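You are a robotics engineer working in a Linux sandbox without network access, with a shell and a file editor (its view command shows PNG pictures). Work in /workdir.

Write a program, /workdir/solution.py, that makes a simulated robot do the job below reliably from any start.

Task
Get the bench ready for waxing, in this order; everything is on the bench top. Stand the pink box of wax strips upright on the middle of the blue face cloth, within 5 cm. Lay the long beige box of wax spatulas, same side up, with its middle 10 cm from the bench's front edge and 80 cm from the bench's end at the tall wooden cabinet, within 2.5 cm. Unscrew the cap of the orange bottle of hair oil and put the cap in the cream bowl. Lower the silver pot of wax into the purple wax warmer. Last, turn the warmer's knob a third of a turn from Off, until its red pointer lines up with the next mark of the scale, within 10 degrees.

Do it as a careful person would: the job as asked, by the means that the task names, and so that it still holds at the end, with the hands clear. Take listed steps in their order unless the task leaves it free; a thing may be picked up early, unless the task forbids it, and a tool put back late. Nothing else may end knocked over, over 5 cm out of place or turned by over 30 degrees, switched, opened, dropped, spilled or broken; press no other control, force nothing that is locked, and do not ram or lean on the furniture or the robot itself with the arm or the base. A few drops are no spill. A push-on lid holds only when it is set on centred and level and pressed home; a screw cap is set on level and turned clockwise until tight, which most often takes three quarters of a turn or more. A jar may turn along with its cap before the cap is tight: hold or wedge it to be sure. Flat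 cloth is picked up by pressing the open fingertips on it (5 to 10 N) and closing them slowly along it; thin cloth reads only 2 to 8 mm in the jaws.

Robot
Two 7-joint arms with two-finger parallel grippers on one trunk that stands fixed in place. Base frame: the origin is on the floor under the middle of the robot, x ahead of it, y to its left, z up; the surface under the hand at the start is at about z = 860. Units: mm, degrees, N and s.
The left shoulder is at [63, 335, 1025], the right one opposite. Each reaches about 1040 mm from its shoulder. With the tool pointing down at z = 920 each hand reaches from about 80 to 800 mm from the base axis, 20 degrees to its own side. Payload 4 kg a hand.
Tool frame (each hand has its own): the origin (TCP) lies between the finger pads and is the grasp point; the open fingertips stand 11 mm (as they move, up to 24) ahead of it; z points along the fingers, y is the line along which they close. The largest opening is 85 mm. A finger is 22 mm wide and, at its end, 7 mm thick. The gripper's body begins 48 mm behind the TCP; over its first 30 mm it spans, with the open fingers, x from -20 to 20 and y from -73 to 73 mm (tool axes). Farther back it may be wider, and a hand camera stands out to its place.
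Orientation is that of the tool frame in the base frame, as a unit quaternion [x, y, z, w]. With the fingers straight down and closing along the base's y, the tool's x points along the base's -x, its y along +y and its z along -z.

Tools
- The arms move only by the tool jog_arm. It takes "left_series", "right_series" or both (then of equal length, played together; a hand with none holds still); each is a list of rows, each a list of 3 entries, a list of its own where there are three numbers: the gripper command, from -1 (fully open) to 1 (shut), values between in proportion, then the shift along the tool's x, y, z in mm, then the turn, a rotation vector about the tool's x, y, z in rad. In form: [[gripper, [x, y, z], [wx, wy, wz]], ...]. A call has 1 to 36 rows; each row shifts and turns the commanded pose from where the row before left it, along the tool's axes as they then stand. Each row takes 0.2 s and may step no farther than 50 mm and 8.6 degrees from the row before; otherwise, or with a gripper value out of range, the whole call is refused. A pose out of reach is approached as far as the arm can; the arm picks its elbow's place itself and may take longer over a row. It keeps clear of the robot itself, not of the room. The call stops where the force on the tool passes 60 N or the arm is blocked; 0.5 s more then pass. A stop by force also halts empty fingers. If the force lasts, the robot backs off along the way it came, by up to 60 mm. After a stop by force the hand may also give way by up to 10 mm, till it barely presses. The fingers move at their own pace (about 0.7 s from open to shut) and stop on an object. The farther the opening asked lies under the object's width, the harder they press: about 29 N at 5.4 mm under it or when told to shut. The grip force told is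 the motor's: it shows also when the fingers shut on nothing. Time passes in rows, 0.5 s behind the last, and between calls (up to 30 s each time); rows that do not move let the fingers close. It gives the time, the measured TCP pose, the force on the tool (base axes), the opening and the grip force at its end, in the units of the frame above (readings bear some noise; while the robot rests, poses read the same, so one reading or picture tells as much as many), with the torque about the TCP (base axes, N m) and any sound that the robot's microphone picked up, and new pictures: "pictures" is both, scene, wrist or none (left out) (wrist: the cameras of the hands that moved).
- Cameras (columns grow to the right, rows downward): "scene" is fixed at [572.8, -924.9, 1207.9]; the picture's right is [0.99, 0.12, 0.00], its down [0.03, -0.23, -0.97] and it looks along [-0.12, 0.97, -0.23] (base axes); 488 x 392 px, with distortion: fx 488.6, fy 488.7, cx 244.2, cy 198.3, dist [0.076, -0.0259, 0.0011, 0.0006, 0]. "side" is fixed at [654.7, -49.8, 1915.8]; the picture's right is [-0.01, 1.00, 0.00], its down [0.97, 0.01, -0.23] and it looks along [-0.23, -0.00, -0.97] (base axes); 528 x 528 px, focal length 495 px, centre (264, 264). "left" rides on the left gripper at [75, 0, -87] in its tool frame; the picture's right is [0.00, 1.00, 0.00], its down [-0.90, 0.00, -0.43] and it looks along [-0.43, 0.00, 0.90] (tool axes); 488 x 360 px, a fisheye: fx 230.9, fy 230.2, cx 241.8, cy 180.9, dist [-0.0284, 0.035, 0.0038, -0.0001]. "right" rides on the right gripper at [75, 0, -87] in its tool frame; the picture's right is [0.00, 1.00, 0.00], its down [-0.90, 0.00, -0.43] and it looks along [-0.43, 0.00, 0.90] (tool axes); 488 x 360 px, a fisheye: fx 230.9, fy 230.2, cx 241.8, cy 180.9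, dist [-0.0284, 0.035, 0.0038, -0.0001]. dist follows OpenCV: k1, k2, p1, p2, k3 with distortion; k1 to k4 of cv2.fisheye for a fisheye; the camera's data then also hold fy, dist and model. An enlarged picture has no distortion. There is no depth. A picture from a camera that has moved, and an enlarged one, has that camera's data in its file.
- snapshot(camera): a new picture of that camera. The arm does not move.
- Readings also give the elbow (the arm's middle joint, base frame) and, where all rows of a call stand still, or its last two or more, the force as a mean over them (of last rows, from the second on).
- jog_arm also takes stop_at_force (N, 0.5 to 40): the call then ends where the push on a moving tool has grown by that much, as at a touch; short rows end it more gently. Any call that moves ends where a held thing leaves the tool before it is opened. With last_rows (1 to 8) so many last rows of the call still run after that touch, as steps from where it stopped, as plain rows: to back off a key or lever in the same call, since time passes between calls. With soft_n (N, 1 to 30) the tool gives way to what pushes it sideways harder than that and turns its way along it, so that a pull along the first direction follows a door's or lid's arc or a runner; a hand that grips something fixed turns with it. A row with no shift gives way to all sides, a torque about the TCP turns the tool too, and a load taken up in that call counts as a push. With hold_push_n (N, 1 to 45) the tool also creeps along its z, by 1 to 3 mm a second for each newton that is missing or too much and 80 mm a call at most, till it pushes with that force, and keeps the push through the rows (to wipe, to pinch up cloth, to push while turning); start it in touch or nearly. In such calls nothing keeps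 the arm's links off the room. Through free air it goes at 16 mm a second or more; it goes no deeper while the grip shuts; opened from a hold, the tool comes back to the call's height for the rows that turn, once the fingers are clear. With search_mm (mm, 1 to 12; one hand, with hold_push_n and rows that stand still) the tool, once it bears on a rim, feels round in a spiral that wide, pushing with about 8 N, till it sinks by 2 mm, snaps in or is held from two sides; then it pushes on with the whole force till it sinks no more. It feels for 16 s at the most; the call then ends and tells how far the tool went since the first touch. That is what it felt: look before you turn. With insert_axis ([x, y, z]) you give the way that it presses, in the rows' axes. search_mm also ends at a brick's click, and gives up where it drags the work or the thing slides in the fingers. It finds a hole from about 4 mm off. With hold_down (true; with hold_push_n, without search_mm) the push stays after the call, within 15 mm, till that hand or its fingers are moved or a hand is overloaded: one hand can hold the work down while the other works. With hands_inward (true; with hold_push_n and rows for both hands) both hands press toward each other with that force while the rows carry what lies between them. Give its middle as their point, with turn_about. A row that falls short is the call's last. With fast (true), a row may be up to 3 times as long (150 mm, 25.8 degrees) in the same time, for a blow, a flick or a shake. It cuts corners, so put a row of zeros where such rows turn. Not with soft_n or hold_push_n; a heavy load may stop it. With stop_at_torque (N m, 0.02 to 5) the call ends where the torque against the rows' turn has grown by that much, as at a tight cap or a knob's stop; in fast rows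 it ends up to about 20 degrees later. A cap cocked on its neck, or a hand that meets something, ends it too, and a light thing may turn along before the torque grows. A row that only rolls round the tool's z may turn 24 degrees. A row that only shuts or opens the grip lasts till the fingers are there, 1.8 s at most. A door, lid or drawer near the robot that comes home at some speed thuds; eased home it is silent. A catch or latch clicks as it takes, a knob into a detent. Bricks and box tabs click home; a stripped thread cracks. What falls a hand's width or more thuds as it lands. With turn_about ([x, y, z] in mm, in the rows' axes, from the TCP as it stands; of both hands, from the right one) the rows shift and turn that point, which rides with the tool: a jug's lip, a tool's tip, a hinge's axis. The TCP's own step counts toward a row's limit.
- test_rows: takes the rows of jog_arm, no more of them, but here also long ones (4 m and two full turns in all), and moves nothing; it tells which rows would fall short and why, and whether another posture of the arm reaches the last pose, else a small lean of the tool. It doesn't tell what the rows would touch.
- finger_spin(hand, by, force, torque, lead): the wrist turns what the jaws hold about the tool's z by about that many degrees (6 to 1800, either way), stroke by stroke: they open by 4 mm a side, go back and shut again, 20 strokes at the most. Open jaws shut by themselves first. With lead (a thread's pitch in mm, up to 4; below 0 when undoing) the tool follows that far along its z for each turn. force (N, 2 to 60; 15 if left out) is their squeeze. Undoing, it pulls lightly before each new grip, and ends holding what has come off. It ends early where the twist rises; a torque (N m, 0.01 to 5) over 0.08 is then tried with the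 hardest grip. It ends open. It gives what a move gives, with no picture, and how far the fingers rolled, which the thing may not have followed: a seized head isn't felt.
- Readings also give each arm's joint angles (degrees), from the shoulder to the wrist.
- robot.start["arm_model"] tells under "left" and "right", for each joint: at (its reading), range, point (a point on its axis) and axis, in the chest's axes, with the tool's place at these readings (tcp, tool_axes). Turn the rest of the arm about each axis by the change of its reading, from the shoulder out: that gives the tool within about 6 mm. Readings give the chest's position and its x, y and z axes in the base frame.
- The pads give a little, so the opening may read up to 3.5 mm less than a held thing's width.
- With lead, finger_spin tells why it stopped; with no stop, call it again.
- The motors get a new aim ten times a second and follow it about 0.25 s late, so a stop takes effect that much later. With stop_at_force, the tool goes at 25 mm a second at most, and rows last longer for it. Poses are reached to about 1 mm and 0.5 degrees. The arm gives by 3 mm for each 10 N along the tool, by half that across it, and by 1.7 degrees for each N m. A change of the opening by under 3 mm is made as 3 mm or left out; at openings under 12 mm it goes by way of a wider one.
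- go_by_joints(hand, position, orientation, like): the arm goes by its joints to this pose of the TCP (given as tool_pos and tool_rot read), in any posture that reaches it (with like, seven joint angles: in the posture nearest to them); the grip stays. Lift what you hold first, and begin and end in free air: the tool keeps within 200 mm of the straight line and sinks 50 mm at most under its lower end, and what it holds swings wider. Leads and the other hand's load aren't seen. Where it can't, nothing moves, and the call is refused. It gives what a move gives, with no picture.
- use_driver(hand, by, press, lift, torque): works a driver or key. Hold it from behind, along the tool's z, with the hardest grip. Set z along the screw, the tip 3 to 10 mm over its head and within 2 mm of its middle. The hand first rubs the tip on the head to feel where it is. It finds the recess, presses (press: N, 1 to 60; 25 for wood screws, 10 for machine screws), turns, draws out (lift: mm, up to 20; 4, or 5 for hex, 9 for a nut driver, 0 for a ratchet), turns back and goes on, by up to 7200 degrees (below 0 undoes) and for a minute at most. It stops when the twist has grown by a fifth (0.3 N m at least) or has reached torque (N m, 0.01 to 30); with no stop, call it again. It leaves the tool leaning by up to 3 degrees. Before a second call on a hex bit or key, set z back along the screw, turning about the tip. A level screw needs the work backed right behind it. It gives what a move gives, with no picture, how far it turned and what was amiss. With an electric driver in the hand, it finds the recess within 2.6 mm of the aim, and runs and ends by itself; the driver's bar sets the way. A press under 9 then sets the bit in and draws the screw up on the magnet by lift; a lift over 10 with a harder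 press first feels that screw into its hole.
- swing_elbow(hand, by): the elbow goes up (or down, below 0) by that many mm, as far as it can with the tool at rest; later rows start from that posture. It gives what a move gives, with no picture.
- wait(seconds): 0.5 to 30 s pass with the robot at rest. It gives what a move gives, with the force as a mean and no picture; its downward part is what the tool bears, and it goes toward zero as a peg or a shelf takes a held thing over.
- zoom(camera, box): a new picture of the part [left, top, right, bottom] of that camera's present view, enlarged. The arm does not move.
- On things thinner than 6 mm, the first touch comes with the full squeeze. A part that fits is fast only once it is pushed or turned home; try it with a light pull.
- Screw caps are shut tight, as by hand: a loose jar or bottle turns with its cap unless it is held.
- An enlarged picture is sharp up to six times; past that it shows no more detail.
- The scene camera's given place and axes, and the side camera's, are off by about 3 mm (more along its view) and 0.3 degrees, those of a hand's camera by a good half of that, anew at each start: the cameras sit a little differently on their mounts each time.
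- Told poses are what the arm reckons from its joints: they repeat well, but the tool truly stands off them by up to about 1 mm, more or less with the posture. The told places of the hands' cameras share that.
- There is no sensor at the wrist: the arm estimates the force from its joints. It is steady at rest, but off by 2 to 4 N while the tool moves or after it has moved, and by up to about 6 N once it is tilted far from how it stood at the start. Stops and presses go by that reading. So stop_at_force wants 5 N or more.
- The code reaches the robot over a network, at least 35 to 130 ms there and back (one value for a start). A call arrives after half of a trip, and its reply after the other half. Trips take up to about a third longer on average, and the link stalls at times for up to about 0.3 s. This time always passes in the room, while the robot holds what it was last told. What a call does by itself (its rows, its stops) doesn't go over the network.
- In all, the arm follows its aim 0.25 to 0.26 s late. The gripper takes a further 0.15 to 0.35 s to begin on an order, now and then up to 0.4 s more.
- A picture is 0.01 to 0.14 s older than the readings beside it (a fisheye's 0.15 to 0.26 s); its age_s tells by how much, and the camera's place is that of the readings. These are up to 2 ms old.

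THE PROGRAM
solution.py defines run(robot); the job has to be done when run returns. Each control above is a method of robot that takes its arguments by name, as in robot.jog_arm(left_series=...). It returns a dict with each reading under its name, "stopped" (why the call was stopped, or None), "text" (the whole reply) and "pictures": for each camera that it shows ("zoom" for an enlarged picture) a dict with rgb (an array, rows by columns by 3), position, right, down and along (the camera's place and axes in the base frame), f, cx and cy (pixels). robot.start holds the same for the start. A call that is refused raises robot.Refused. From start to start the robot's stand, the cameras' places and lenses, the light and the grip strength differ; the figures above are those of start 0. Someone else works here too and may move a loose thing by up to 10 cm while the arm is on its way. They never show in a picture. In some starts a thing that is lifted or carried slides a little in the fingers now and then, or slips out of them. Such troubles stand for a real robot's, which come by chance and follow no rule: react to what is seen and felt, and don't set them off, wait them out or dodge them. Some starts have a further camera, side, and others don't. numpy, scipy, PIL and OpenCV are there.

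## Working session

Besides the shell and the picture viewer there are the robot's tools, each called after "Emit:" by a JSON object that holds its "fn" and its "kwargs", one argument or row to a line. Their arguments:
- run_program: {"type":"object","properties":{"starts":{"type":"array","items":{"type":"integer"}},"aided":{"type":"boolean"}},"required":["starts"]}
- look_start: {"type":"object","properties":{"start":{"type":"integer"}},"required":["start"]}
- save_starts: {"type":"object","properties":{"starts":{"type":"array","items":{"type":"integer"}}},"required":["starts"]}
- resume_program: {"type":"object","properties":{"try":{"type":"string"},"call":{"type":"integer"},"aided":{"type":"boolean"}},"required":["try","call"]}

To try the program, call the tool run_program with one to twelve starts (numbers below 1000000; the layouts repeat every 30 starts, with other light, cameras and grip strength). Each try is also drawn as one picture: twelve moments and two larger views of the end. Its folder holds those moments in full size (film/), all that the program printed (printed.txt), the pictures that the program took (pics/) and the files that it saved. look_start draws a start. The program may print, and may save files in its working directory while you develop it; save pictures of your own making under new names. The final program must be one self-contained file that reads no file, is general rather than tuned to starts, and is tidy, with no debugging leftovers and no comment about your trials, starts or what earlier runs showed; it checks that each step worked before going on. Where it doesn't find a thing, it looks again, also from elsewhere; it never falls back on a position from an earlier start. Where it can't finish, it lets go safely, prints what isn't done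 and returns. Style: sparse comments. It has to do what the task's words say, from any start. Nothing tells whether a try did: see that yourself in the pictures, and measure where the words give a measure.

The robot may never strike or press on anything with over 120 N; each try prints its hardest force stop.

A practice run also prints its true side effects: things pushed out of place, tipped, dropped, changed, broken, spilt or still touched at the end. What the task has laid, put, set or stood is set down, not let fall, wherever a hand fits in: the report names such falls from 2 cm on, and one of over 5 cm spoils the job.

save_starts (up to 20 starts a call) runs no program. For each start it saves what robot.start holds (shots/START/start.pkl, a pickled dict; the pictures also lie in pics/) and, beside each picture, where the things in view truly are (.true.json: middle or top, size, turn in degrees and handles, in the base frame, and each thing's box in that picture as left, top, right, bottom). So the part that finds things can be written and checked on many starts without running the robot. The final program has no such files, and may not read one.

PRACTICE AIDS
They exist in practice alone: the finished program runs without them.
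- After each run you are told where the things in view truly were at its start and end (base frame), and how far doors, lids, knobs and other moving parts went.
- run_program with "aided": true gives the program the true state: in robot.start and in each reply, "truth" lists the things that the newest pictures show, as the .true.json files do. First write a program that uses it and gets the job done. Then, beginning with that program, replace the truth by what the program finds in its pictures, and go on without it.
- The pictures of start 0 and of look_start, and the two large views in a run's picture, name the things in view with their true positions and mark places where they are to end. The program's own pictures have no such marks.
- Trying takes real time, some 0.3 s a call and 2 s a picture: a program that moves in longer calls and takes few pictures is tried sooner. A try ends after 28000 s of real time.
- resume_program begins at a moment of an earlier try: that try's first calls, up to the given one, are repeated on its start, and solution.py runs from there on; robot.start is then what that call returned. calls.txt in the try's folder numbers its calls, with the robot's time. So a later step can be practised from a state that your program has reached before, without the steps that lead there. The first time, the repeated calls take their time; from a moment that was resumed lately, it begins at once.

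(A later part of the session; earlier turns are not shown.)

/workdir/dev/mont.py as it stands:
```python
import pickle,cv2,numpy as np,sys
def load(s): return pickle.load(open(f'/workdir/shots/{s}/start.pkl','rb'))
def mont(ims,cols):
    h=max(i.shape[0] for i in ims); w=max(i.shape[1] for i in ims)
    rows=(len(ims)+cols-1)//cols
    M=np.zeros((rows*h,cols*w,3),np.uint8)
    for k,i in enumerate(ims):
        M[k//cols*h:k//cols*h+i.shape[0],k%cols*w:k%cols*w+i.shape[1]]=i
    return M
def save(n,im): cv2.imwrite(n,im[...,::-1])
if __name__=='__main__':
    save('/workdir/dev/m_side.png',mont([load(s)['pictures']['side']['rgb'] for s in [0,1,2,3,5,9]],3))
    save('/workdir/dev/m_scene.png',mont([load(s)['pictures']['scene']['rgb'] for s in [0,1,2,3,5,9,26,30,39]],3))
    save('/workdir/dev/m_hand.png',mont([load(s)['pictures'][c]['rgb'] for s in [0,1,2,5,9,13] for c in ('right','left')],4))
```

View /workdir/dev/m_side.png

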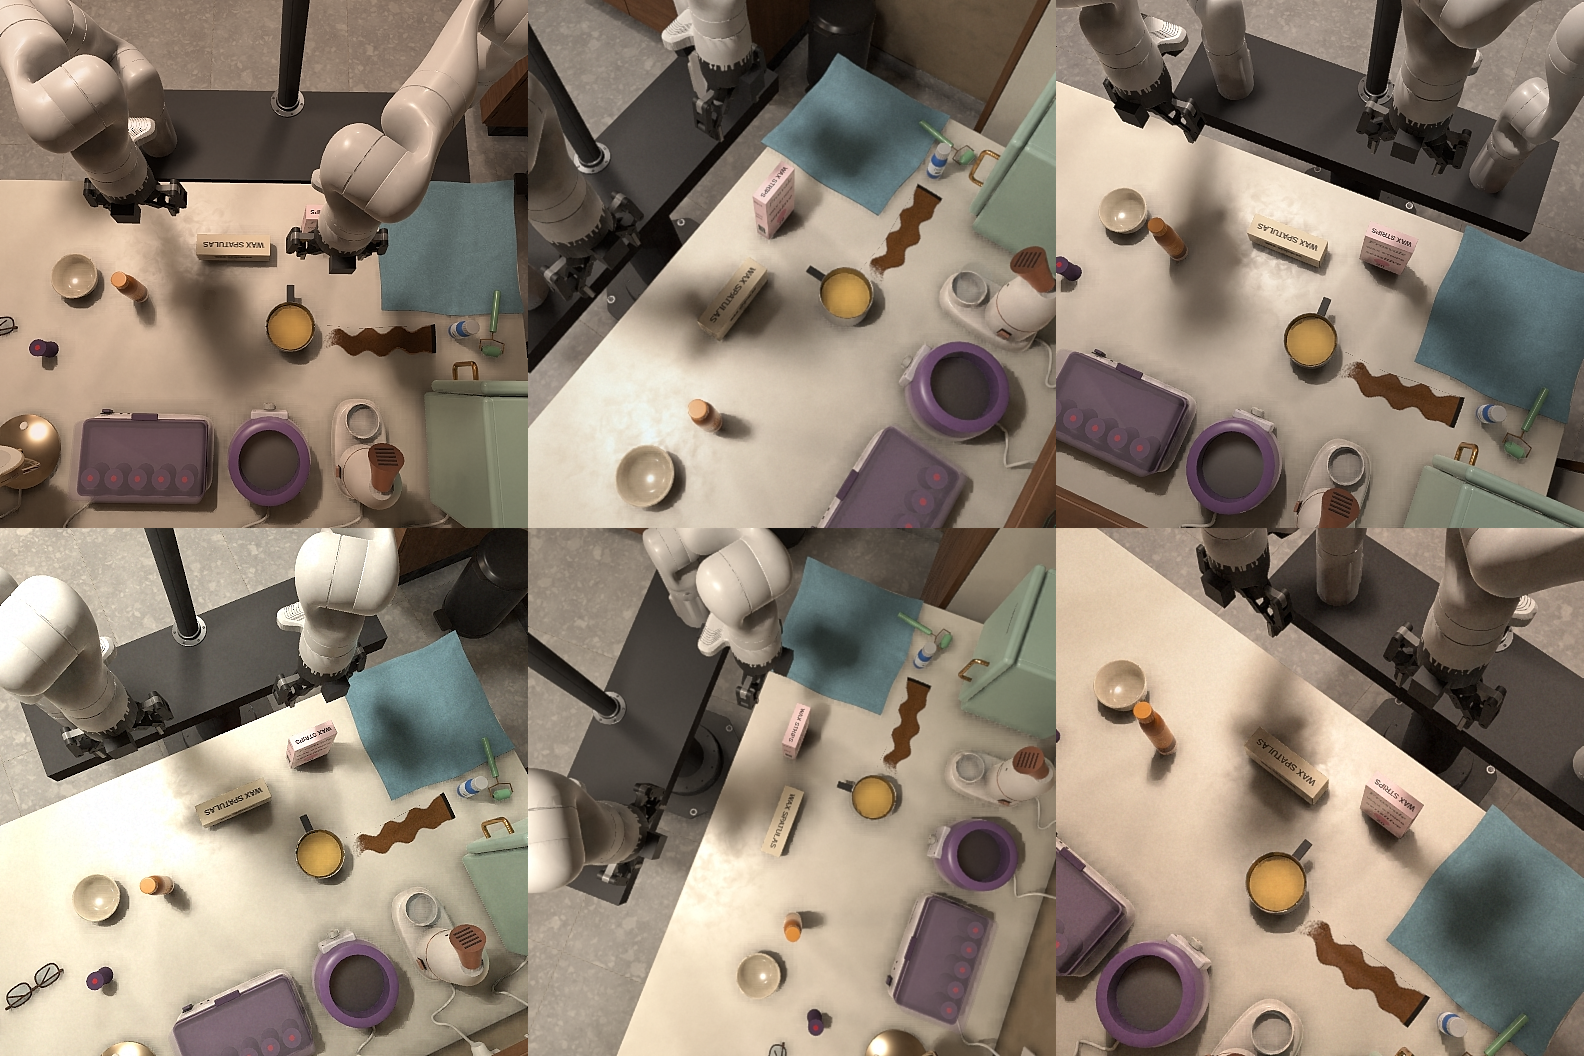

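View /workdir/dev/m_scene.png

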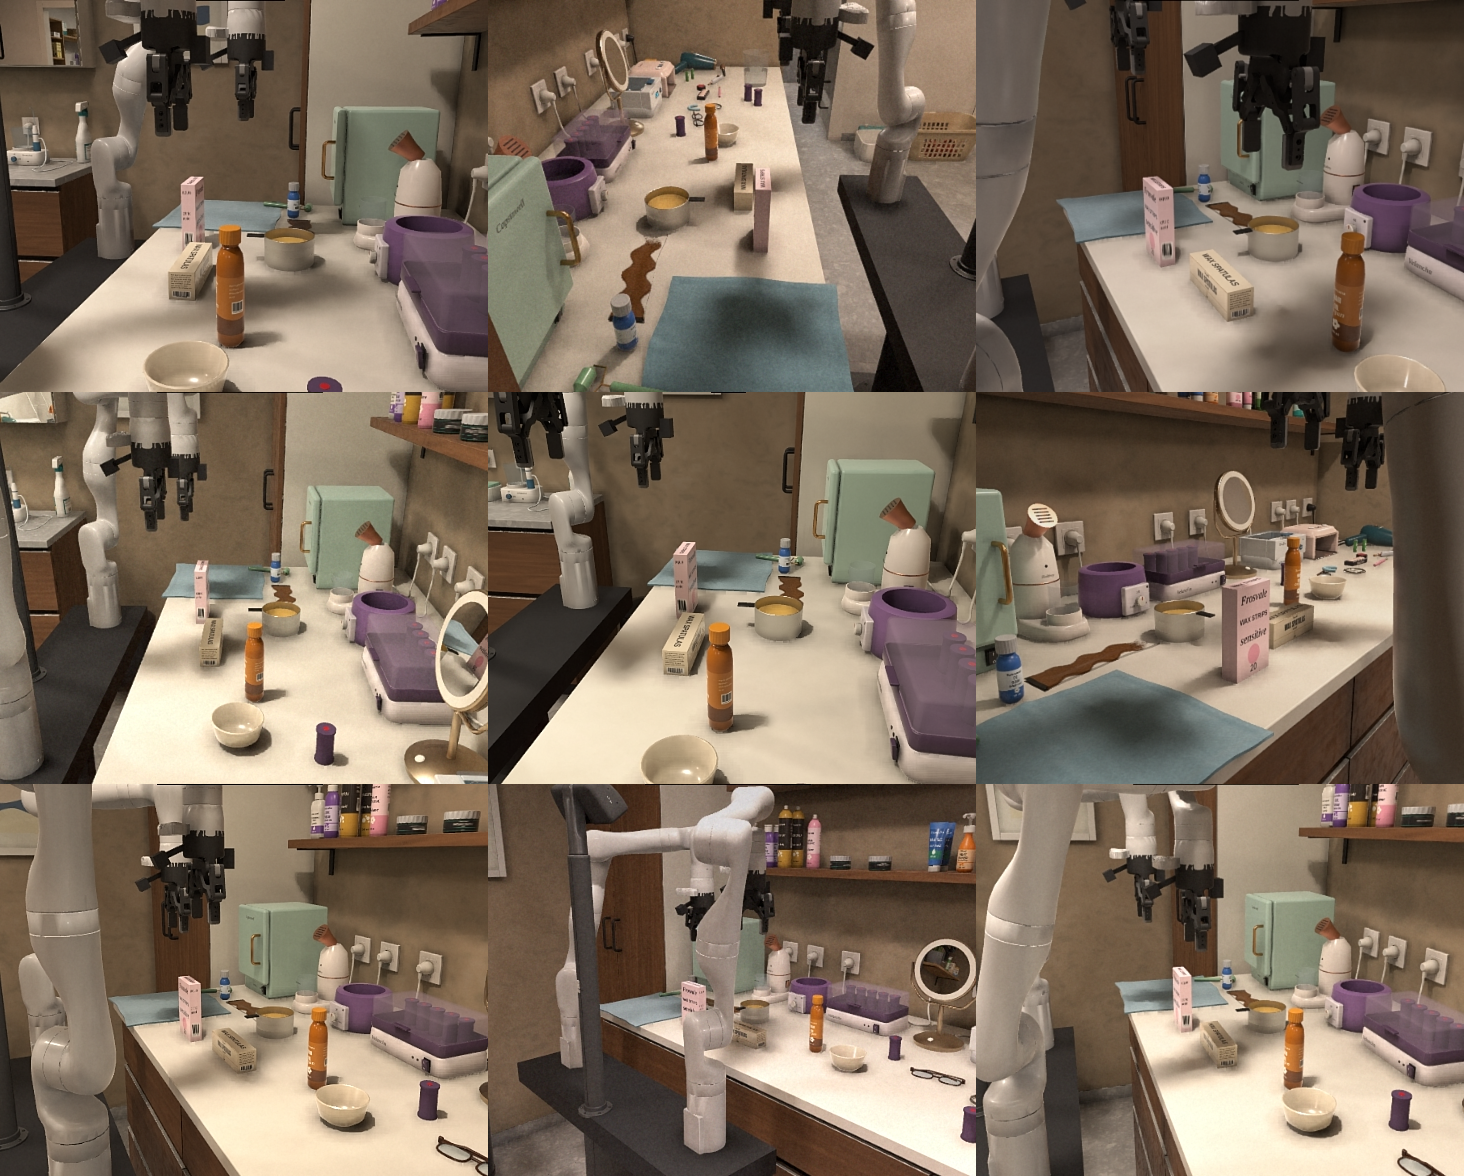

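View /workdir/dev/m_hand.png

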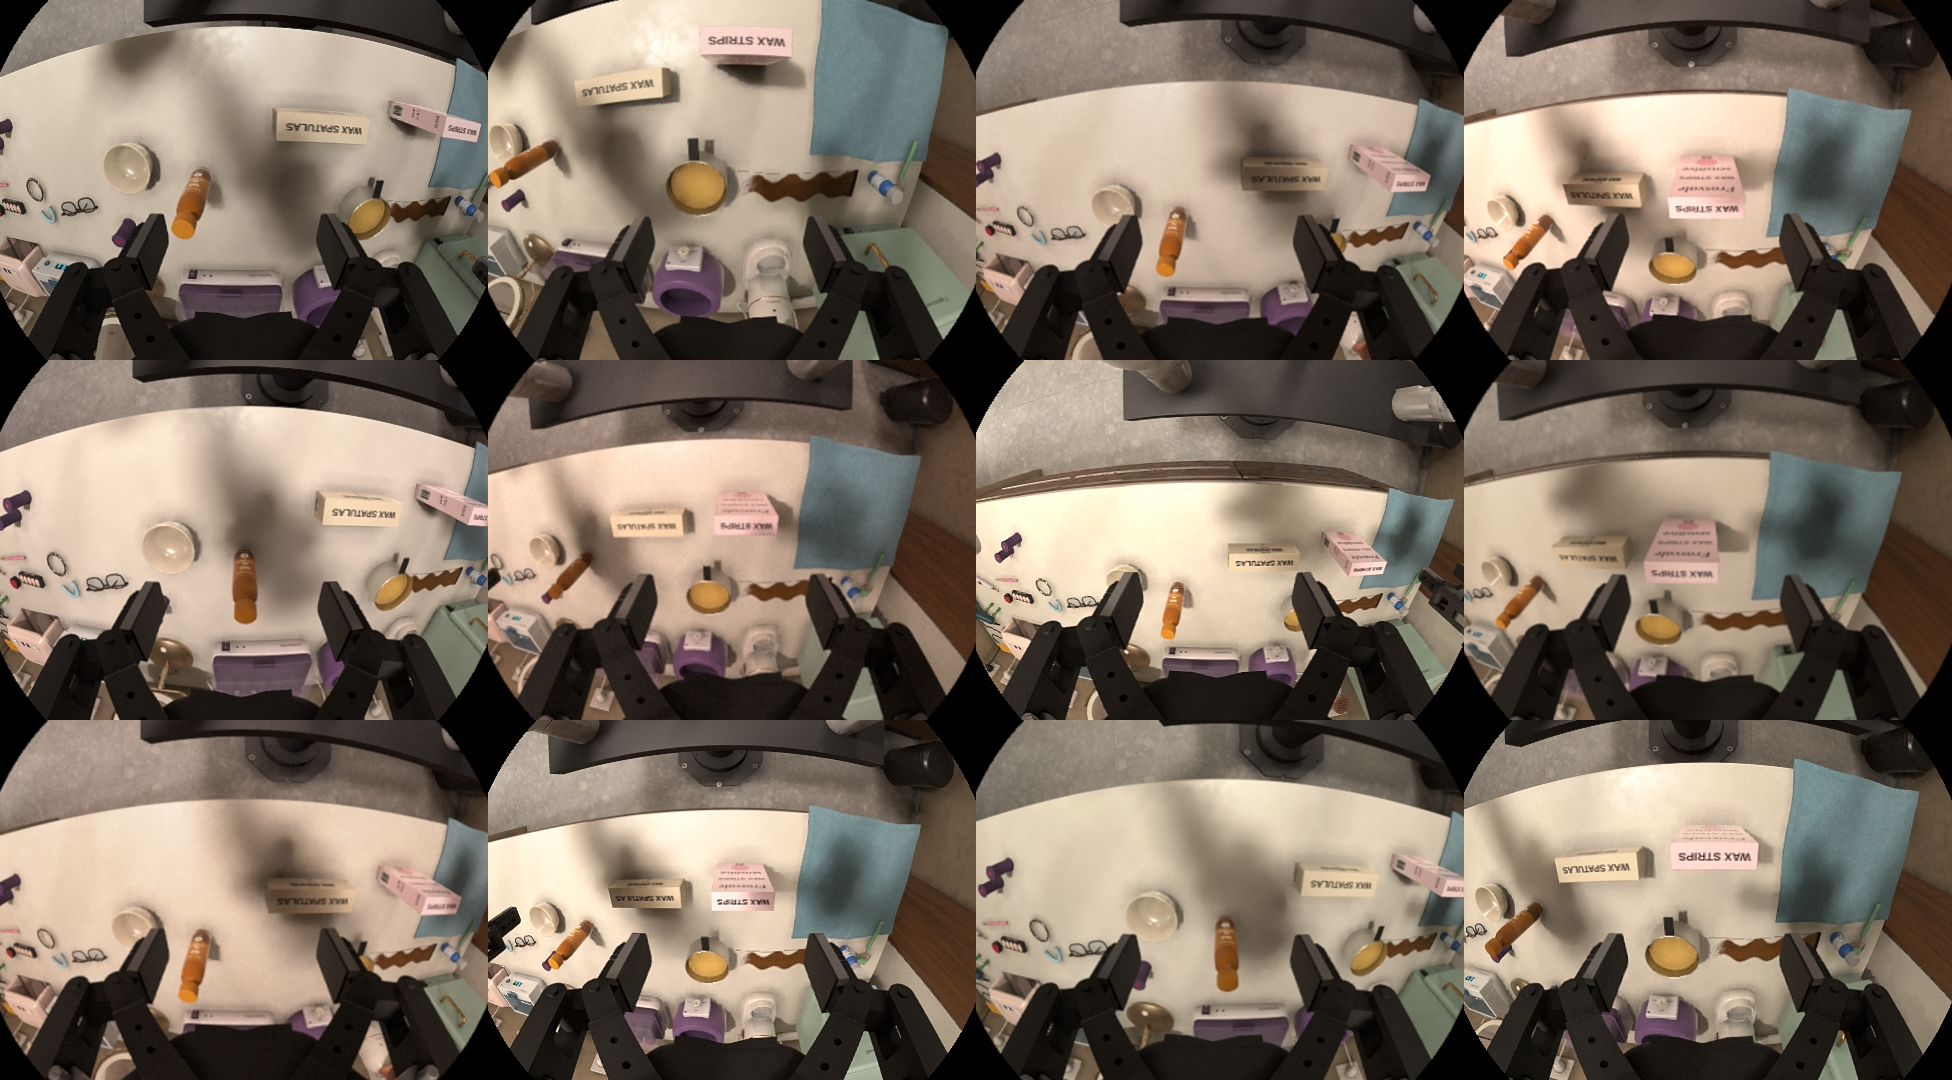

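```bash
cd /workdir; cat > dev/lib0.py <<'E'
import numpy as np, cv2, pickle
from scipy.spatial.transform import Rotation as Rot

def unit(v):
    v=np.asarray(v,float); return v/np.linalg.norm(v)
def frame(z,y):
    z=unit(z); y=np.asarray(y,float); y=unit(y-z*(y@z)); return np.column_stack([np.cross(y,z),y,z])
def rotv(axis,deg): return Rot.from_rotvec(unit(axis)*np.radians(deg)).as_matrix()
DOWN=frame([0,0,-1],[0,1,0])
def tool(heading=0,tilt=0,roll=0):
    return rotv([0,0,1],heading)@rotv([0,1,0],-tilt)@DOWN@rotv([0,0,1],roll)
class Cam:
    def __init__(s,p):
        s.rgb=p['rgb']; s.pos=np.array(p['position'],float)
        M=np.array([p['right'],p['down'],p['along']],float); u,_,v=np.linalg.svd(M); s.R=u@v
        s.f=np.array([p['f'],p.get('fy',p['f'])]); s.c=np.array([p['cx'],p['cy']]); s.model=p.get('model'); s.k=np.array(p.get('dist',[0]*5),float)
    def project(s,P):
        Q=(np.asarray(P,float)-s.pos)@s.R.T
        if s.model=='fisheye':
            r=np.hypot(Q[...,0],Q[...,1])+1e-9; t=np.arctan2(r,Q[...,2]); k=s.k
            d=t*(1+k[0]*t**2+k[1]*t**4+k[2]*t**6+k[3]*t**8)
            return Q[...,:2]*(d/r)[...,None]*s.f+s.c
        q=Q[...,:2]/Q[...,2:]
        if s.model=='radial':
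            x,y=q[...,0],q[...,1]; r2=x*x+y*y; k=s.k; g=1+k[0]*r2+k[1]*r2**2+k[4]*r2**3
            q=np.stack([x*g+2*k[2]*x*y+k[3]*(r2+2*x*x),y*g+k[2]*(r2+2*y*y)+2*k[3]*x*y],-1)
        return q*s.f+s.c
    def rays(s,uv):
        q=(np.asarray(uv,float)-s.c)/s.f
        if s.model=='fisheye':
            d=np.linalg.norm(q,axis=-1)+1e-9; t=d.copy(); k=s.k
            for _ in range(8): t=t-(t*(1+k[0]*t**2+k[1]*t**4+k[2]*t**6+k[3]*t**8)-d)/(1+3*k[0]*t**2+5*k[1]*t**4+7*k[2]*t**6+9*k[3]*t**8)
            Q=np.concatenate([q*(np.sin(t)/d)[...,None],np.cos(t)[...,None]],-1)
        else:
            if s.model=='radial':
                q=cv2.undistortPoints(q.reshape(-1,1,2),np.eye(3),s.k).reshape(q.shape)
            Q=np.concatenate([q,np.ones_like(q[...,:1])],-1); Q/=np.linalg.norm(Q,axis=-1,keepdims=True)
        return Q@s.R
    def on(s,uv,val,ax=2):
        d=s.rays(uv); return s.pos+d*((val-s.pos[ax])/d[...,ax])[...,None]
class B:
    def __init__(s,robot):
        s.r=robot; s.last=robot.start; s.g={'left':-1,'right':-1}; s.n=0
    def pose(s,h): return np.array(s.last[h+'_tool_pos']),Rot.from_quat(s.last[h+'_tool_rot']).as_matrix()
    def rows(s,h,p,R,step=40,deg=8,start=None):
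        p0,R0=start or s.pose(h); R=R0 if R is None else R; p=p0 if p is None else np.asarray(p,float)
        w=Rot.from_matrix(R0.T@R).as_rotvec()
        n=int(max(1,np.ceil(np.linalg.norm(p-p0)/step),np.ceil(np.degrees(np.linalg.norm(w))/deg)))
        return [[s.g[h],((R0@Rot.from_rotvec(w*i/n).as_matrix()).T@(p-p0)/n).tolist(),(w/n).tolist()] for i in range(n)]
    def move(s,h,p=None,R=None,step=40,deg=8,**k):
        rows=s.rows(h,p,R,step,deg)
        for i in range(0,len(rows),36):
            s.last=s.r.jog_arm(**{h+'_series':rows[i:i+36]},**k)
            if s.last['stopped']: break
        q,Q=s.pose(h)
        print('move',h,None if p is None else np.round(p,1),'->',q,'rot err',None if R is None else round(np.degrees(Rot.from_matrix(Q.T@R).magnitude()),2),s.last['stopped'],'F',s.last[h+'_wrist_force'],'T',s.last[h+'_wrist_torque'],'w',s.last[h+'_grip_width'],s.last[h+'_finger_force'],'J',s.last[h+'_joint angles'])
        return s.last
    def grip(s,h,w):
        s.g[h]=float(np.clip(1-2*w/85,-1,1)); s.last=s.r.jog_arm(**{h+'_series':[[s.g[h],[0,0,0],[0,0,0]]]*3})
        print('grip',h,w,'->',s.last[h+'_grip_width'],s.last[h+'_finger_force'],'F',s.last[h+'_wrist_force'],s.last[h+'_tool_pos'])
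    def keep(s,name,pic):
        pickle.dump({'pic':pic,'state':{k:v for k,v in s.last.items() if k not in('pictures',)}},open(name+'.pkl','wb'))
    def snap(s,c,name=None):
        r=s.r.snapshot(camera=c); pic=r['pictures'][c]
        if name: s.keep(name,pic)
        return Cam(pic)
    def zoom(s,c,cam,P,half,name=None):
        u=cam.project(P); d=np.linalg.norm(np.asarray(P)-cam.pos); r=half/d*cam.f[0]
        H,W=cam.rgb.shape[:2]
        box=[int(max(0,u[0]-r)),int(max(0,u[1]-r)),int(min(W,u[0]+r)),int(min(H,u[1]+r))]
        z=s.r.zoom(camera=c,box=box); pic=z['pictures']['zoom']
        print('zoom',box,{a:(b.shape if a=='rgb' else b) for a,b in pic.items()})
        if name: s.keep(name,pic)
        return Cam(pic)
def truth(robot): return {t['name']:t for t in robot.start['truth']} if isinstance(robot.start['truth'],list) else robot.start['truth']
E
cat > dev/e1.py <<'E'
def run(robot):
    b=B(robot); print(type(robot.start.get('truth')), [m for m in dir(robot) if not m.startswith('_')])
    sc=Cam(robot.start['pictures']['scene'])
    b.zoom('scene',sc,[540,0,890],90,'sc_pot')
    b.zoom('scene',sc,[770,-40,920],120,'sc_warm')
    b.zoom('scene',sc,[480,-320,940],100,'sc_bottle')
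    sd=Cam(robot.start['pictures']['side'])
    b.zoom('side',sd,[540,0,900],95,'sd_pot')
    b.zoom('side',sd,[780,-40,940],120,'sd_warm')
    b.move('left',[400,300,1150])
    print(b.last['text'])
    b.move('right',[520,-60,1130],tool(0,40))
    c=b.snap('right','r1')
    b.zoom('right',c,[540,0,900],90,'r1_pot')
    b.move('right',[640,-60,1000],tool(0,60))
    c=b.snap('right','r2')
    b.zoom('right',c,[706,-40,895],50,'r2_knob')
    b.move('right',[640,-60,1100],tool(0,40))
    b.move('right',[720,-40,1100],tool(0,40))
    c=b.snap('right','r3')
    print(robot.test_rows(right_series=b.rows('right',[900,-40,1000],tool(0,0),step=1000,deg=90))['text'])
E
cat dev/lib0.py dev/e1.py > solution.py
```

```text
(no output)
```

Emit:
{"fn": "run_program", "kwargs": {
  "starts": [0],
  "aided": true
}}

```text
start 0: the program ran to its end; ended at 10 s after 16 calls; force stops 0; side effects: none; picture: runs/003_start0/film.png
truly, at the start (base frame, mm): wax strips box middle [340.0, 70.0, 935.0], turned -90.0 degrees; face cloth middle [361.0, 349.0, 863.0], its own corners [[206.0, 508.0, 863.0], [203.0, 205.0, 863.0], [507.0, 197.0, 863.0], [509.0, 499.0, 866.0]], 100% lying open; wax spatulas box middle [380.0, -120.0, 885.0], turned -90.0 degrees; grooming bench front top [345.0, -470.0, 860.0], turned -90.0 degrees; hair oil bottle middle [480.0, -320.0, 940.0], turned -90.0 degrees; wax pot middle [532.0, 0.0, 889.0], turned -90.0 degrees; wax warmer top [800.0, -40.0, 920.0], turned -90.0 degrees; wax warmer dial middle [706.0, -40.0, 895.0], turned to 0.0 degrees (shut 0.0, open 240.0); hair oil bottle cap middle [480.0, -320.0, 1015.0], turned -90.0 degrees; hair piece middle [572.0, 187.0, 863.0], its own corners [[535.0, 308.0, 863.0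], [541.0, 67.0, 863.0], [601.0, 66.0, 864.0], [596.0, 307.0, 863.0]], 100% lying open; lather bowl middle [450.0, -450.0, 883.0], turned -90.0 degrees; steam nozzle middle [788.0, 140.0, 1079.0], turned to -0.0 degrees (shut 0.0, open 40.0); steamer water tank middle [728.0, 139.0, 927.0], turned -90.0 degrees; eye serum bottle cap middle [550.0, 350.0, 945.0], turned -90.0 degrees; beauty fridge door middle [662.0, 374.0, 1031.0], turned to 0.0 degrees (shut 0.0, open 110.0); eye serum bottle middle [550.0, 350.0, 905.0], turned -90.0 degrees
truly, at the end (base frame, mm): wax strips box middle [340.0, 70.0, 935.0], turned -90.0 degrees; face cloth middle [361.0, 349.0, 863.0], its own corners [[206.0, 508.0, 863.0], [203.0, 205.0, 863.0], [507.0, 197.0, 863.0], [509.0, 499.0, 866.0]], 100% lying open; wax spatulas box middle [380.0, -120.0, 885.0], turned -90.0 degrees; grooming bench front top [345.0, -470.0, 860.0], turned -90.0 degrees; hair oil bottle middle [480.0, -320.0, 940.0], turned -90.0 degrees; wax pot middle [532.0, 0.0, 889.0], turned -90.0 degrees; wax warmer top [800.0, -40.0, 920.0], turned -90.0 degrees; wax warmer dial middle [706.0, -40.0, 895.0], turned to 0.0 degrees (shut 0.0, open 240.0); steam nozzle middle [788.0, 140.0, 1079.0], turned to -0.0 degrees (shut 0.0, open 40.0); wax warmer middle [797.0, -40.0, 911.0], turned -90.0 degrees; face steamer switch middle [820.0, 88.0, 925.0], turned to -8.0 degrees (shut -8.0, open 8.0); heated hair roller middle [830.0, -190.0, 938.0], turned -90.0 degrees; steamer water tank middle [728.0, 139.0, 927.0], turned -90.0 degrees; eye serum bottle cap middle [550.0, 350.0, 945.0], turned -90.0 degrees; face steamer middle [785.0, 140.0, 957.0], turned -90.0 degrees; wax warmer plug middle [972.0,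 -70.0, 1010.0], turned -90.0 degrees
truly, parts that move: wax warmer dial turns from 0 (shut) to 240 (open) degrees: 0 at the start, 0 to 0 on the way, 0 at the end; steam nozzle turns from 0 (shut) to 40 (open) degrees: -0 at the start, -0 to -0 on the way, -0 at the end; beauty fridge door turns from 0 (shut) to 110 (open) degrees: 0 at the start, 0 to 0 on the way, 0 at the end; face roller stone turns from 0 (shut) to 360 (open) degrees: 7.1 at the start, 7.1 to 7.1 on the way, 7.1 at the end; face steamer switch turns from -8 (shut) to 8 (open) degrees: -8 at the start, -8 to -8 on the way, -8 at the end
 array([ 0.9738,  0.0124, -0.2273]), 'along': array([-0.2272, -0.0029, -0.9738]), 'f': 2160.5, 'cx': 246.5, 'cy': -541.1, 'age_s': 0.103, 'rgb': (528, 528, 3)}
move left [ 400  300 1150] -> [ 400.8  300.3 1150.2] rot err None None F [0.4, 0.2, 0.6] T [0.16, 0.16, -0.01] w 85.3 0.1 J [4.7, 3.8, 0.0, 83.5, 0.0, 92.7, 175.3]
t: 3.2
left_tool_pos: [400.8, 300.3, 1150.2]
left_tool_rot: [0.0, 1.0, 0.0, 0.001]
left_wrist_force: [0.4, 0.2, 0.6]
left_wrist_torque: [0.16, 0.16, -0.01]
left_grip_width: 85.3
left_finger_force: 0.1
left_joint angles: [4.7, 3.8, 0.0, 83.5, 0.0, 92.7, 175.3]
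left_elbow: [88.0, 333.1, 1445.0]
right_tool_pos: [387.0, -248.7, 1152.4]
right_tool_rot: [0.001, 1.0, 0.0, 0.0]
right_wrist_force: [-0.1, 0.7, 2.0]
right_wrist_torque: [-0.15, -0.24, 0.04]
right_grip_width: 85.3
right_finger_force: 0.3
right_joint angles: [-48.8, 21.9, -91.2, 82.3, 22.0, 97.6, 140.5]
right_elbow: [149.9, -451.0, 1418.2]
left joints allow a turn about the tool's z of: [0.0, -350.0]
chest position: [0.0, 0.0, 1024.7]
chest axes: [[1.0, 0.0, 0.0], [0.0, 1.0, 0.0], [0.0, 0.0, 1.0]]
move right [ 520  -60 1130] -> [ 518.9  -59.8 1129.9] rot err 0.28 None F [-1.2, 2.7, 1.1] T [-0.18, -0.35, -0.43] w 85.3 0.1 J [-1.8, 19.8, -65.0, 92.3, 57.8, 66.3, 102.8]
zoom [222, 0, 366, 107] {'position': array([ 405.8,  -60.8, 1148.2]), 'right': array([-0.0027,  1.    , -0.0034]), 'down': array([0.4144, 0.0042, 0.9101]), 'along': array([ 0.9101,  0.001 , -0.4144]), 'f': 545.4, 'cx': 59.8, 'cy': 647.7, 'age_s': 0.167, 'rgb': (488, 488, 3)}
move right [ 640  -60 1000] -> [ 641.4  -58.6 1000.3] rot err 0.34 None F [-2.6, 4.5, 2.2] T [-0.38, -0.57, -0.71] w 85.3 0.1 J [17.5, 34.0, -33.4, 108.5, 109.1, 52.0, 54.0]
zoom [205, 40, 322, 157] {'position': array([527.9, -59.7, 978.4]), 'right': array([-0.0013,  1.    ,  0.0043]), 'down': array([ 0.0795, -0.0043,  0.9969]), 'along': array([ 0.9969,  0.0016, -0.0795]), 'f': 763.8, 'cx': 153.9, 'cy': 567.6, 'age_s': 0.183, 'rgb': (488, 488, 3)}
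move right [ 640  -60 1100] -> [ 639.2  -60.5 1100.1] rot err 0.2 None F [-0.2, 3.9, 2.5] T [-0.53, -0.11, -0.31] w 85.3 0.0 J [2.1, 33.1, -57.3, 80.0, 65.4, 64.0, 109.4]
move right [ 720  -40 1100] -> [ 720.3  -40.1 1100.1] rot err 0.35 None F [-1.4, 2.4, 0.8] T [-0.34, -0.36, -0.1] w 85.3 0.1 J [8.3, 42.6, -53.6, 62.2, 67.3, 66.9, 118.6]
right hand would fall short: row 1 (row 1: joint 4 at its end (1 is at the shoulder); short by 128.0 mm and 25.0 degrees; no clear posture reaches the last pose from here)
```

```bash
cd /workdir; ls runs/003_start0 runs/003_start0/pics; head -c 1500 runs/003_start0/printed.txt; cat runs/003_start0/calls.txt; cat > dev/mp.py <<'E'
import sys,cv2,numpy as np,glob
sys.path.insert(0,'/workdir/dev')
from mont import mont
out=sys.argv[1]; cols=int(sys.argv[2]); fs=sys.argv[3:]
ims=[]
for f in fs:
    im=cv2.imread(f); cv2.putText(im,f.split('/')[-1][:-4],(3,12),0,0.45,(0,255,0),1); ims.append(im)
cv2.imwrite(out,mont(ims,cols))
E
python3 dev/mp.py dev/m.png 4 $(ls runs/003_start0/pics/*.png | grep -v 000_)
```

```text
runs/003_start0:
calls.txt
film
film.png
pics
printed.txt
r1.pkl
r1_pot.pkl
r2.pkl
r2_knob.pkl
r3.pkl
sc_bottle.pkl
sc_pot.pkl
sc_warm.pkl
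sd_pot.pkl
sd_warm.pkl
solution.py

runs/003_start0/pics:
000_left.json
000_left.png
000_right.json
000_right.png
000_scene.json
000_scene.png
000_side.json
000_side.png
001_zoom.json
001_zoom.png
002_zoom.json
002_zoom.png
003_zoom.json
003_zoom.png
004_zoom.json
004_zoom.png
005_zoom.json
005_zoom.png
008_right.json
008_right.png
010_zoom.json
010_zoom.png
012_right.json
012_right.png
013_zoom.json
013_zoom.png
016_right.json
016_right.png
<class 'list'> ['Refused', 'start']
zoom [239, 202, 329, 292] {'position': array([ 572.8, -924.9, 1207.9]), 'right': array([0.9926, 0.1211, 0.    ]), 'down': array([ 0.0277, -0.2275, -0.9734]), 'along': array([-0.1179,  0.9662, -0.2291]), 'f': 2135.0, 'cx': 70.5, 'cy': -16.2, 'age_s': 0.086, 'rgb': (392, 488, 3)}
zoom [349, 183, 472, 306] {'position': array([ 572.8, -924.9, 1207.9]), 'right': array([0.9926, 0.1211, 0.    ]), 'down': array([ 0.0277, -0.2275, -0.9734]), 'along': array([-0.1179,  0.9662, -0.2291]), 'f': 1567.2, 'cx': -282.6, 'cy': 48.9, 'age_s': 0.1, 'rgb': (392, 488, 3)}
zoom [157, 215, 303, 361] {'position': array([ 572.8, -924.9, 1207.9]), 'right': array([0.9926, 0.1211, 0.    ]), 'down': array([ 0.0277, -0.2275, -0.9734]), 'along': array([-0.1179,  0.9662, -0.2291]), 'f': 1324.0, 'cx': 282.3, 'cy': -45.2, 'age_s': 0.08, 'rgb': (392, 488, 3)}
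zoom [243, 276, 334, 368] {'position': array([ 654.7,  -49.8, 1915.8]), 'right': array([-0.0128,  0.9999,  0.    ]), 'down': array([ 0.9738,  0.0124, -0.2273]), 'along': array([-0.2272, -0.0029, -0.9738]), 'f': 2841.5, 'cx': 123.4, 'cy': -68.9, 'age_s': 0.079, 'rgb': (528, 528, 3)}
zoom [208, 388, 328, 509] {'position': array([ 654.7,  -49.8, 1915.8]), 'right': array([-0.0128,  0.9999,  0.    ]), 'down': array([ 0.9738,  0.0124, -0.2273]), 'along': array([-0.2272, -0.0029, -0.9738]), 'f': 2160.5, 'cx': 246.5, 'cy': -541.1, 'age_s': 0.103, 'rgb': (528, 528, 3)}
move left [ 400  300 1150] -> [ 400.8  300.3 1150.2] rot err 1 0.1 s zoom
2 0.2 s zoom
3 0.2 s zoom
4 0.4 s zoom
5 0.5 s zoom
6 3.2 s jog_arm
7 5.0 s jog_arm
8 5.0 s snapshot
9 5.1 s zoom
10 6.7 s jog_arm
11 6.8 s snapshot
12 6.9 s zoom
13 8.5 s jog_arm
14 9.9 s jog_arm
15 9.9 s snapshot
16 10.0 s test_rows
```

View /workdir/dev/m.png

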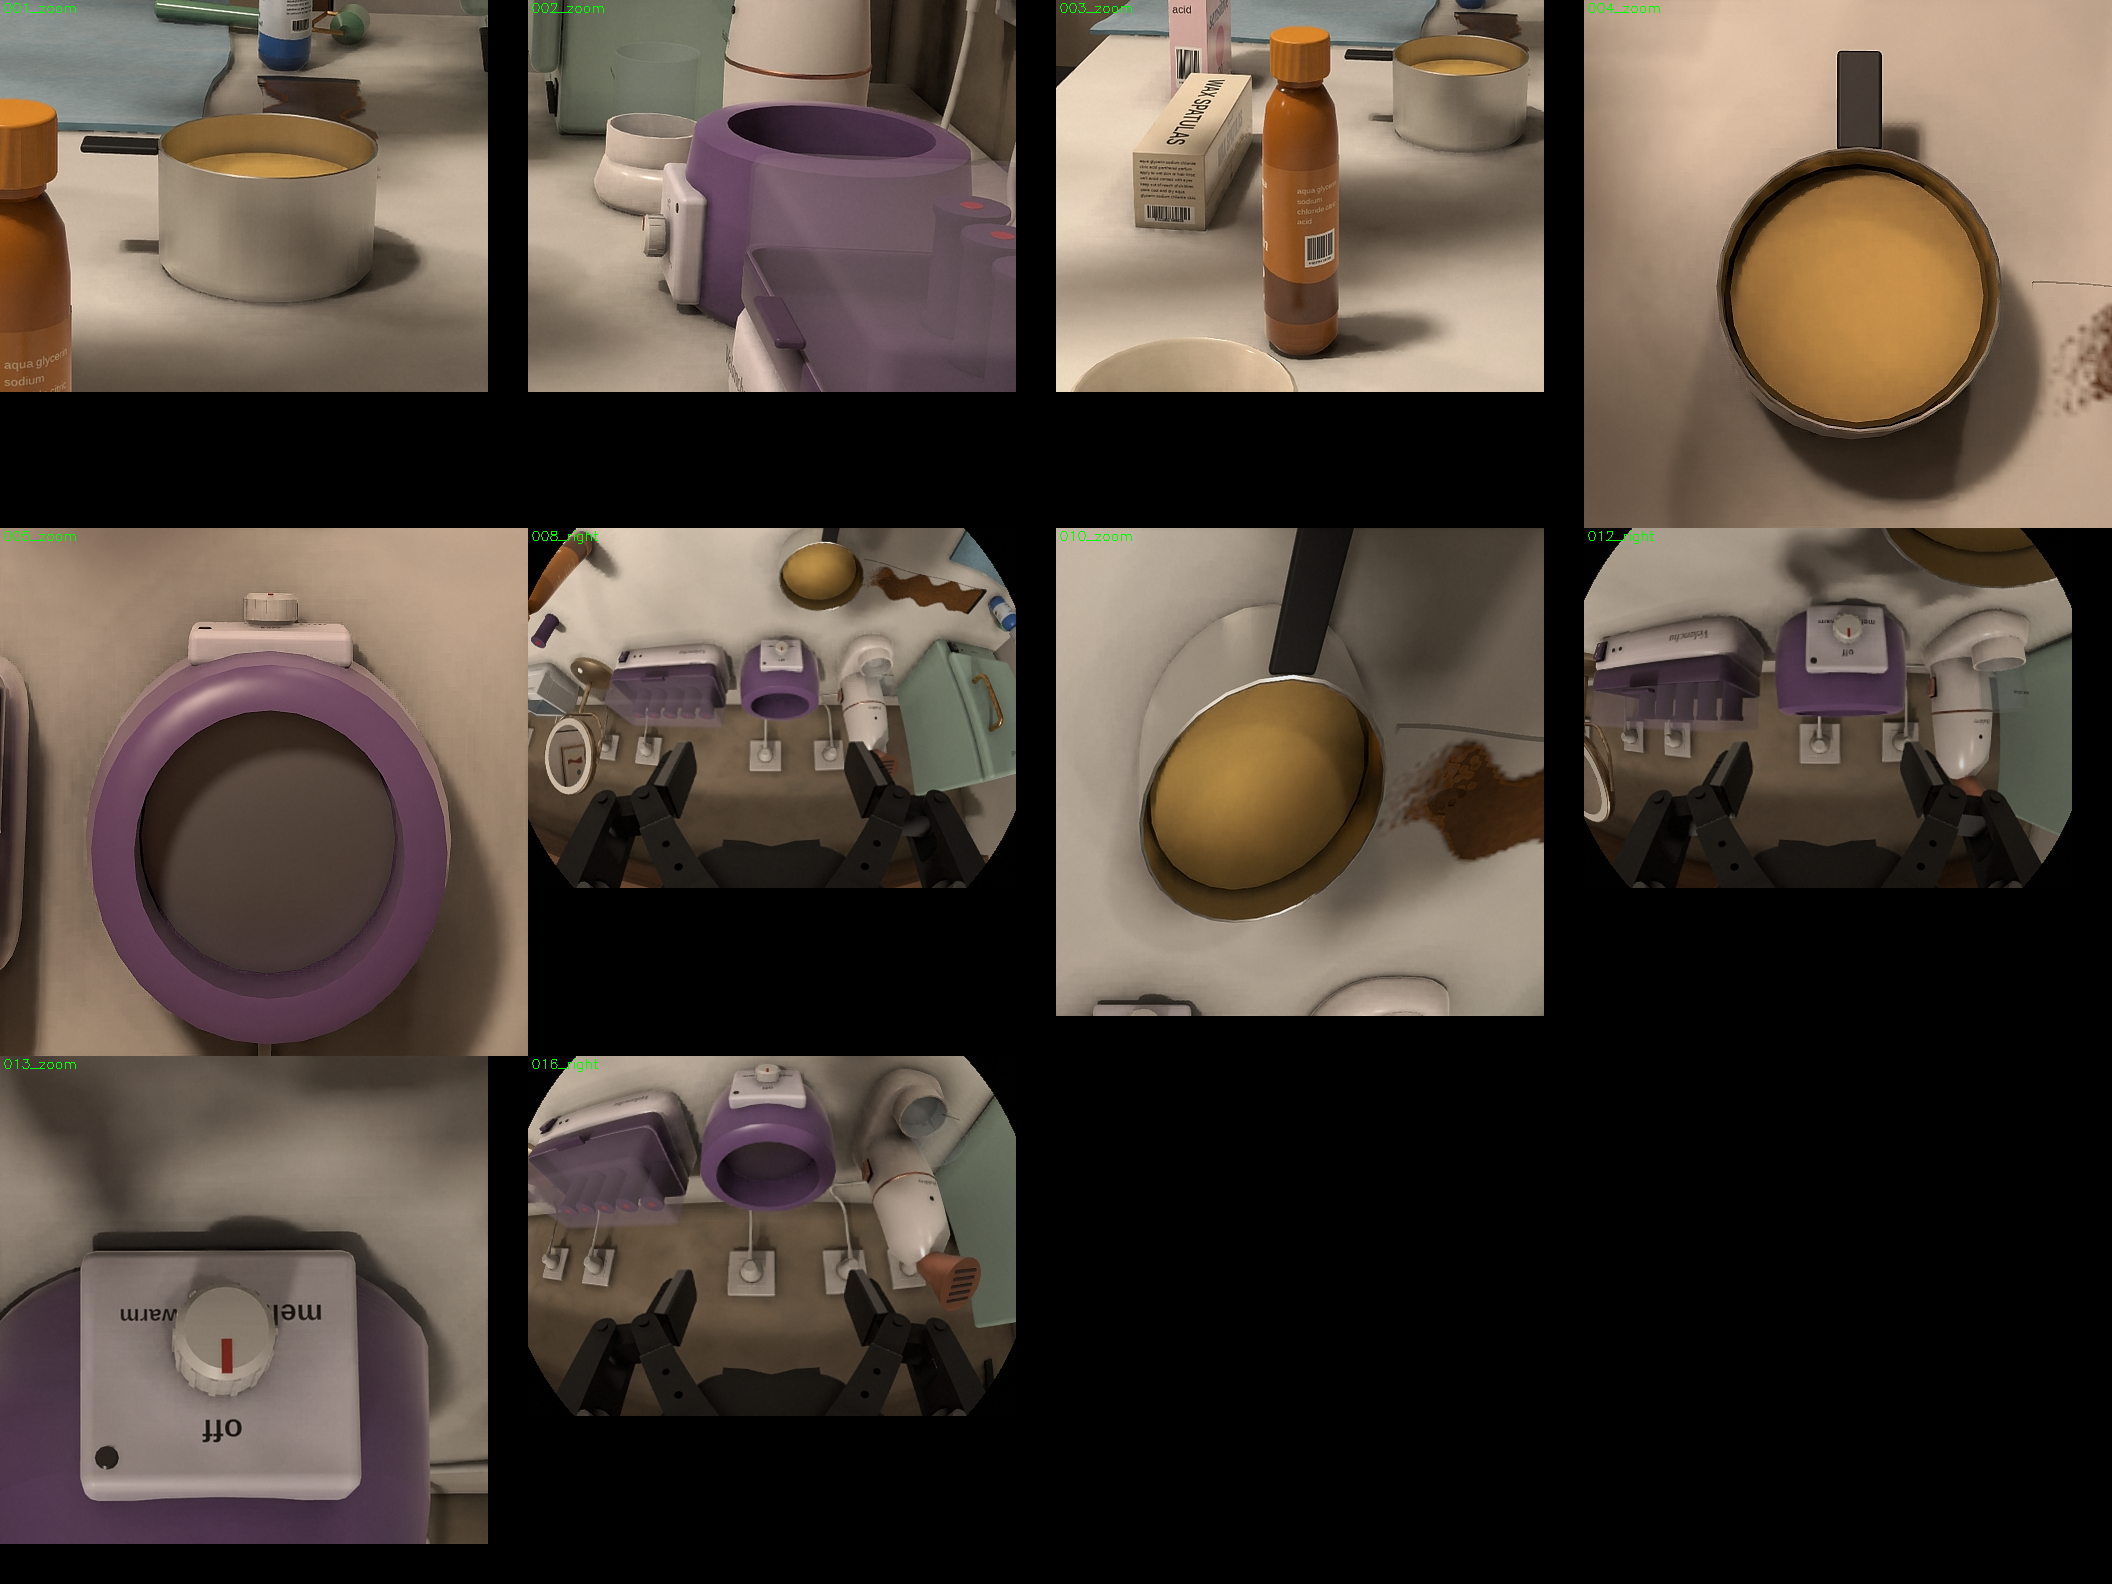

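```bash
cd /workdir; cat > dev/meas.py <<'E'
import sys; sys.path.insert(0,'/workdir/dev')
from lib0 import *
np.set_printoptions(precision=1,suppress=True)
L=lambda n:Cam(pickle.load(open(f'/workdir/runs/003_start0/{n}.pkl','rb'))['pic'])
c=L('sd_pot'); o=np.array([1584,0])
for n,p in dict(hl=(1837,52),hr=(1882,52),hl2=(1837,147),hr2=(1882,147),l=(1717,288),r=(2000,288),t=(1858,148),b=(1858,430)).items(): print(n,c.on(np.array(p)-o,917))
c=L('sc_pot')
for n,p in dict(htip_top=(81,141),htip_bot=(81,150),hroot=(158,143),hrootb=(158,153),l=(159,143),r=(378,147),lb=(160,260)).items(): print(n,c.on(p,0 if n[0]!='h' else -8,1))
print('wax far',c.on((268,152),44,1))
c=L('sd_warm'); o=np.array([0,528])
for n,p in dict(il=(135,853),ir=(405,853),it=(270,711),ib=(270,998),ol=(91,850),orr=(447,850),ot=(270,651),ob=(270,1044)).items(): print(n,c.on(np.array(p)-o,962))
for n,p in dict(kl=(244,606),kr=(298,606)).items(): print(n,c.on(np.array(p)-o,895))
for n,p in dict(k=(270,593),k2=(270,621)).items(): print(n,c.on(np.array(p)-o,906))
for n,p in dict(pl=(190,626),pr=(351,626)).items(): print(n,c.on(np.array(p)-o,935))
c=L('sc_warm'); o=np.array([528,0])
for n,p in dict(il=(727,124),ir=(936,135),kt=(646,216),kb=(646,256),kt2=(665,216),ol=(693,130)).items(): print(n,c.on(np.array(p)-o,-40,1))
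for n,p in dict(pt=(678,197),pb=(680,303),pt2=(700,197)).items(): print(n,c.on(np.array(p)-o,-75,1))
c=L('r2_knob'); o=np.array([0,1056])
for n,p in dict(tl=(82,1252),tr=(355,1252),bl=(82,1478),br=(360,1478),lamp=(107,1457),off=(222,1430),warm=(140,1316),melt=(300,1313)).items(): print(n,c.on(np.array(p)-o,714,0))
for n,p in dict(kl=(180,1328),kr=(270,1328),kt=(226,1286),kb=(226,1368),p0=(227,1339),p1=(227,1372)).items(): print(n,c.on(np.array(p)-o,700,0))
c=L('sc_bottle'); o=np.array([1056,0])
for n,p in dict(cl=(1270,36),cr=(1330,36),clb=(1270,72),nl=(1276,88),sl=(1263,135),sr=(1337,135),bl=(1266,338)).items(): print(n,c.on(np.array(p)-o,-320,1))
E
python3 dev/meas.py
```

```text
hl [465.4  -5.9 917. ]
hr [465.2  10.2 917. ]
hl2 [499.7  -5.8 917. ]
hr2 [499.5  10.1 917. ]
l [550.1 -47.8 917. ]
r [548.8  51.5 917. ]
t [499.9   1.6 917. ]
b [598.6   1.7 917. ]
htip_top [465.7  -8.  917.6]
htip_bot [465.7  -8.  913.3]
hroot [500.6  -8.  918. ]
hrootb [500.6  -8.  913.3]
l [500.4   0.  915.5]
r [598.8   0.  917.3]
lb [501.4   0.  859.2]
wax far [548.7  44.  899.1]
il [801.4 -94.2 962. ]
ir [800.   17.8 962. ]
it [744.6 -38.8 962. ]
ib [856.3 -37.6 962. ]
ol [ 800.5 -112.4  962. ]
orr [798.6  35.2 962. ]
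ot [720.4 -39.  962. ]
ob [873.6 -37.4 962. ]
kl [705.6 -50.3 895. ]
kr [705.3 -25.7 895. ]
k [699.3 -38.6 906. ]
k2 [711.4 -38.5 906. ]
pl [712.3 -73.7 935. ]
pr [711.4  -3.5 935. ]
il [740.8 -40.  962. ]
ir [854.9 -40.  959.6]
kt [699.  -40.  905.1]
kb [700.4 -40.  880.5]
kt2 [709.8 -40.  905.5]
ol [722.3 -40.  957.8]
pt [710.7 -75.  928.9]
pb [715.7 -75.  866.4]
pt2 [722.6 -75.  929.4]
tl [714.  -77.3 868.7]
tr [714.   -7.8 869. ]
bl [714.  -77.1 927.2]
br [714.   -8.1 927.5]
lamp [714.  -70.9 921.9]
off [714.  -42.2 915.2]
warm [714.  -62.6 885.6]
melt [714.  -22.1 885. ]
kl [700.  -53.  895.5]
kr [700.  -32.  895.6]
kt [700.  -42.2 885.4]
kb [700.  -42.4 905.2]
p0 [700.  -42.1 898.2]
p1 [700.  -42.2 906.2]
cl [ 465.8 -320.  1023.2]
cr [ 495.  -320.  1024.3]
clb [ 465.5 -320.  1005. ]
nl [ 468.4 -320.   996.9]
sl [ 461.7 -320.   972.3]
sr [ 498.4 -320.   974. ]
bl [ 461.8 -320.   862.2]
```

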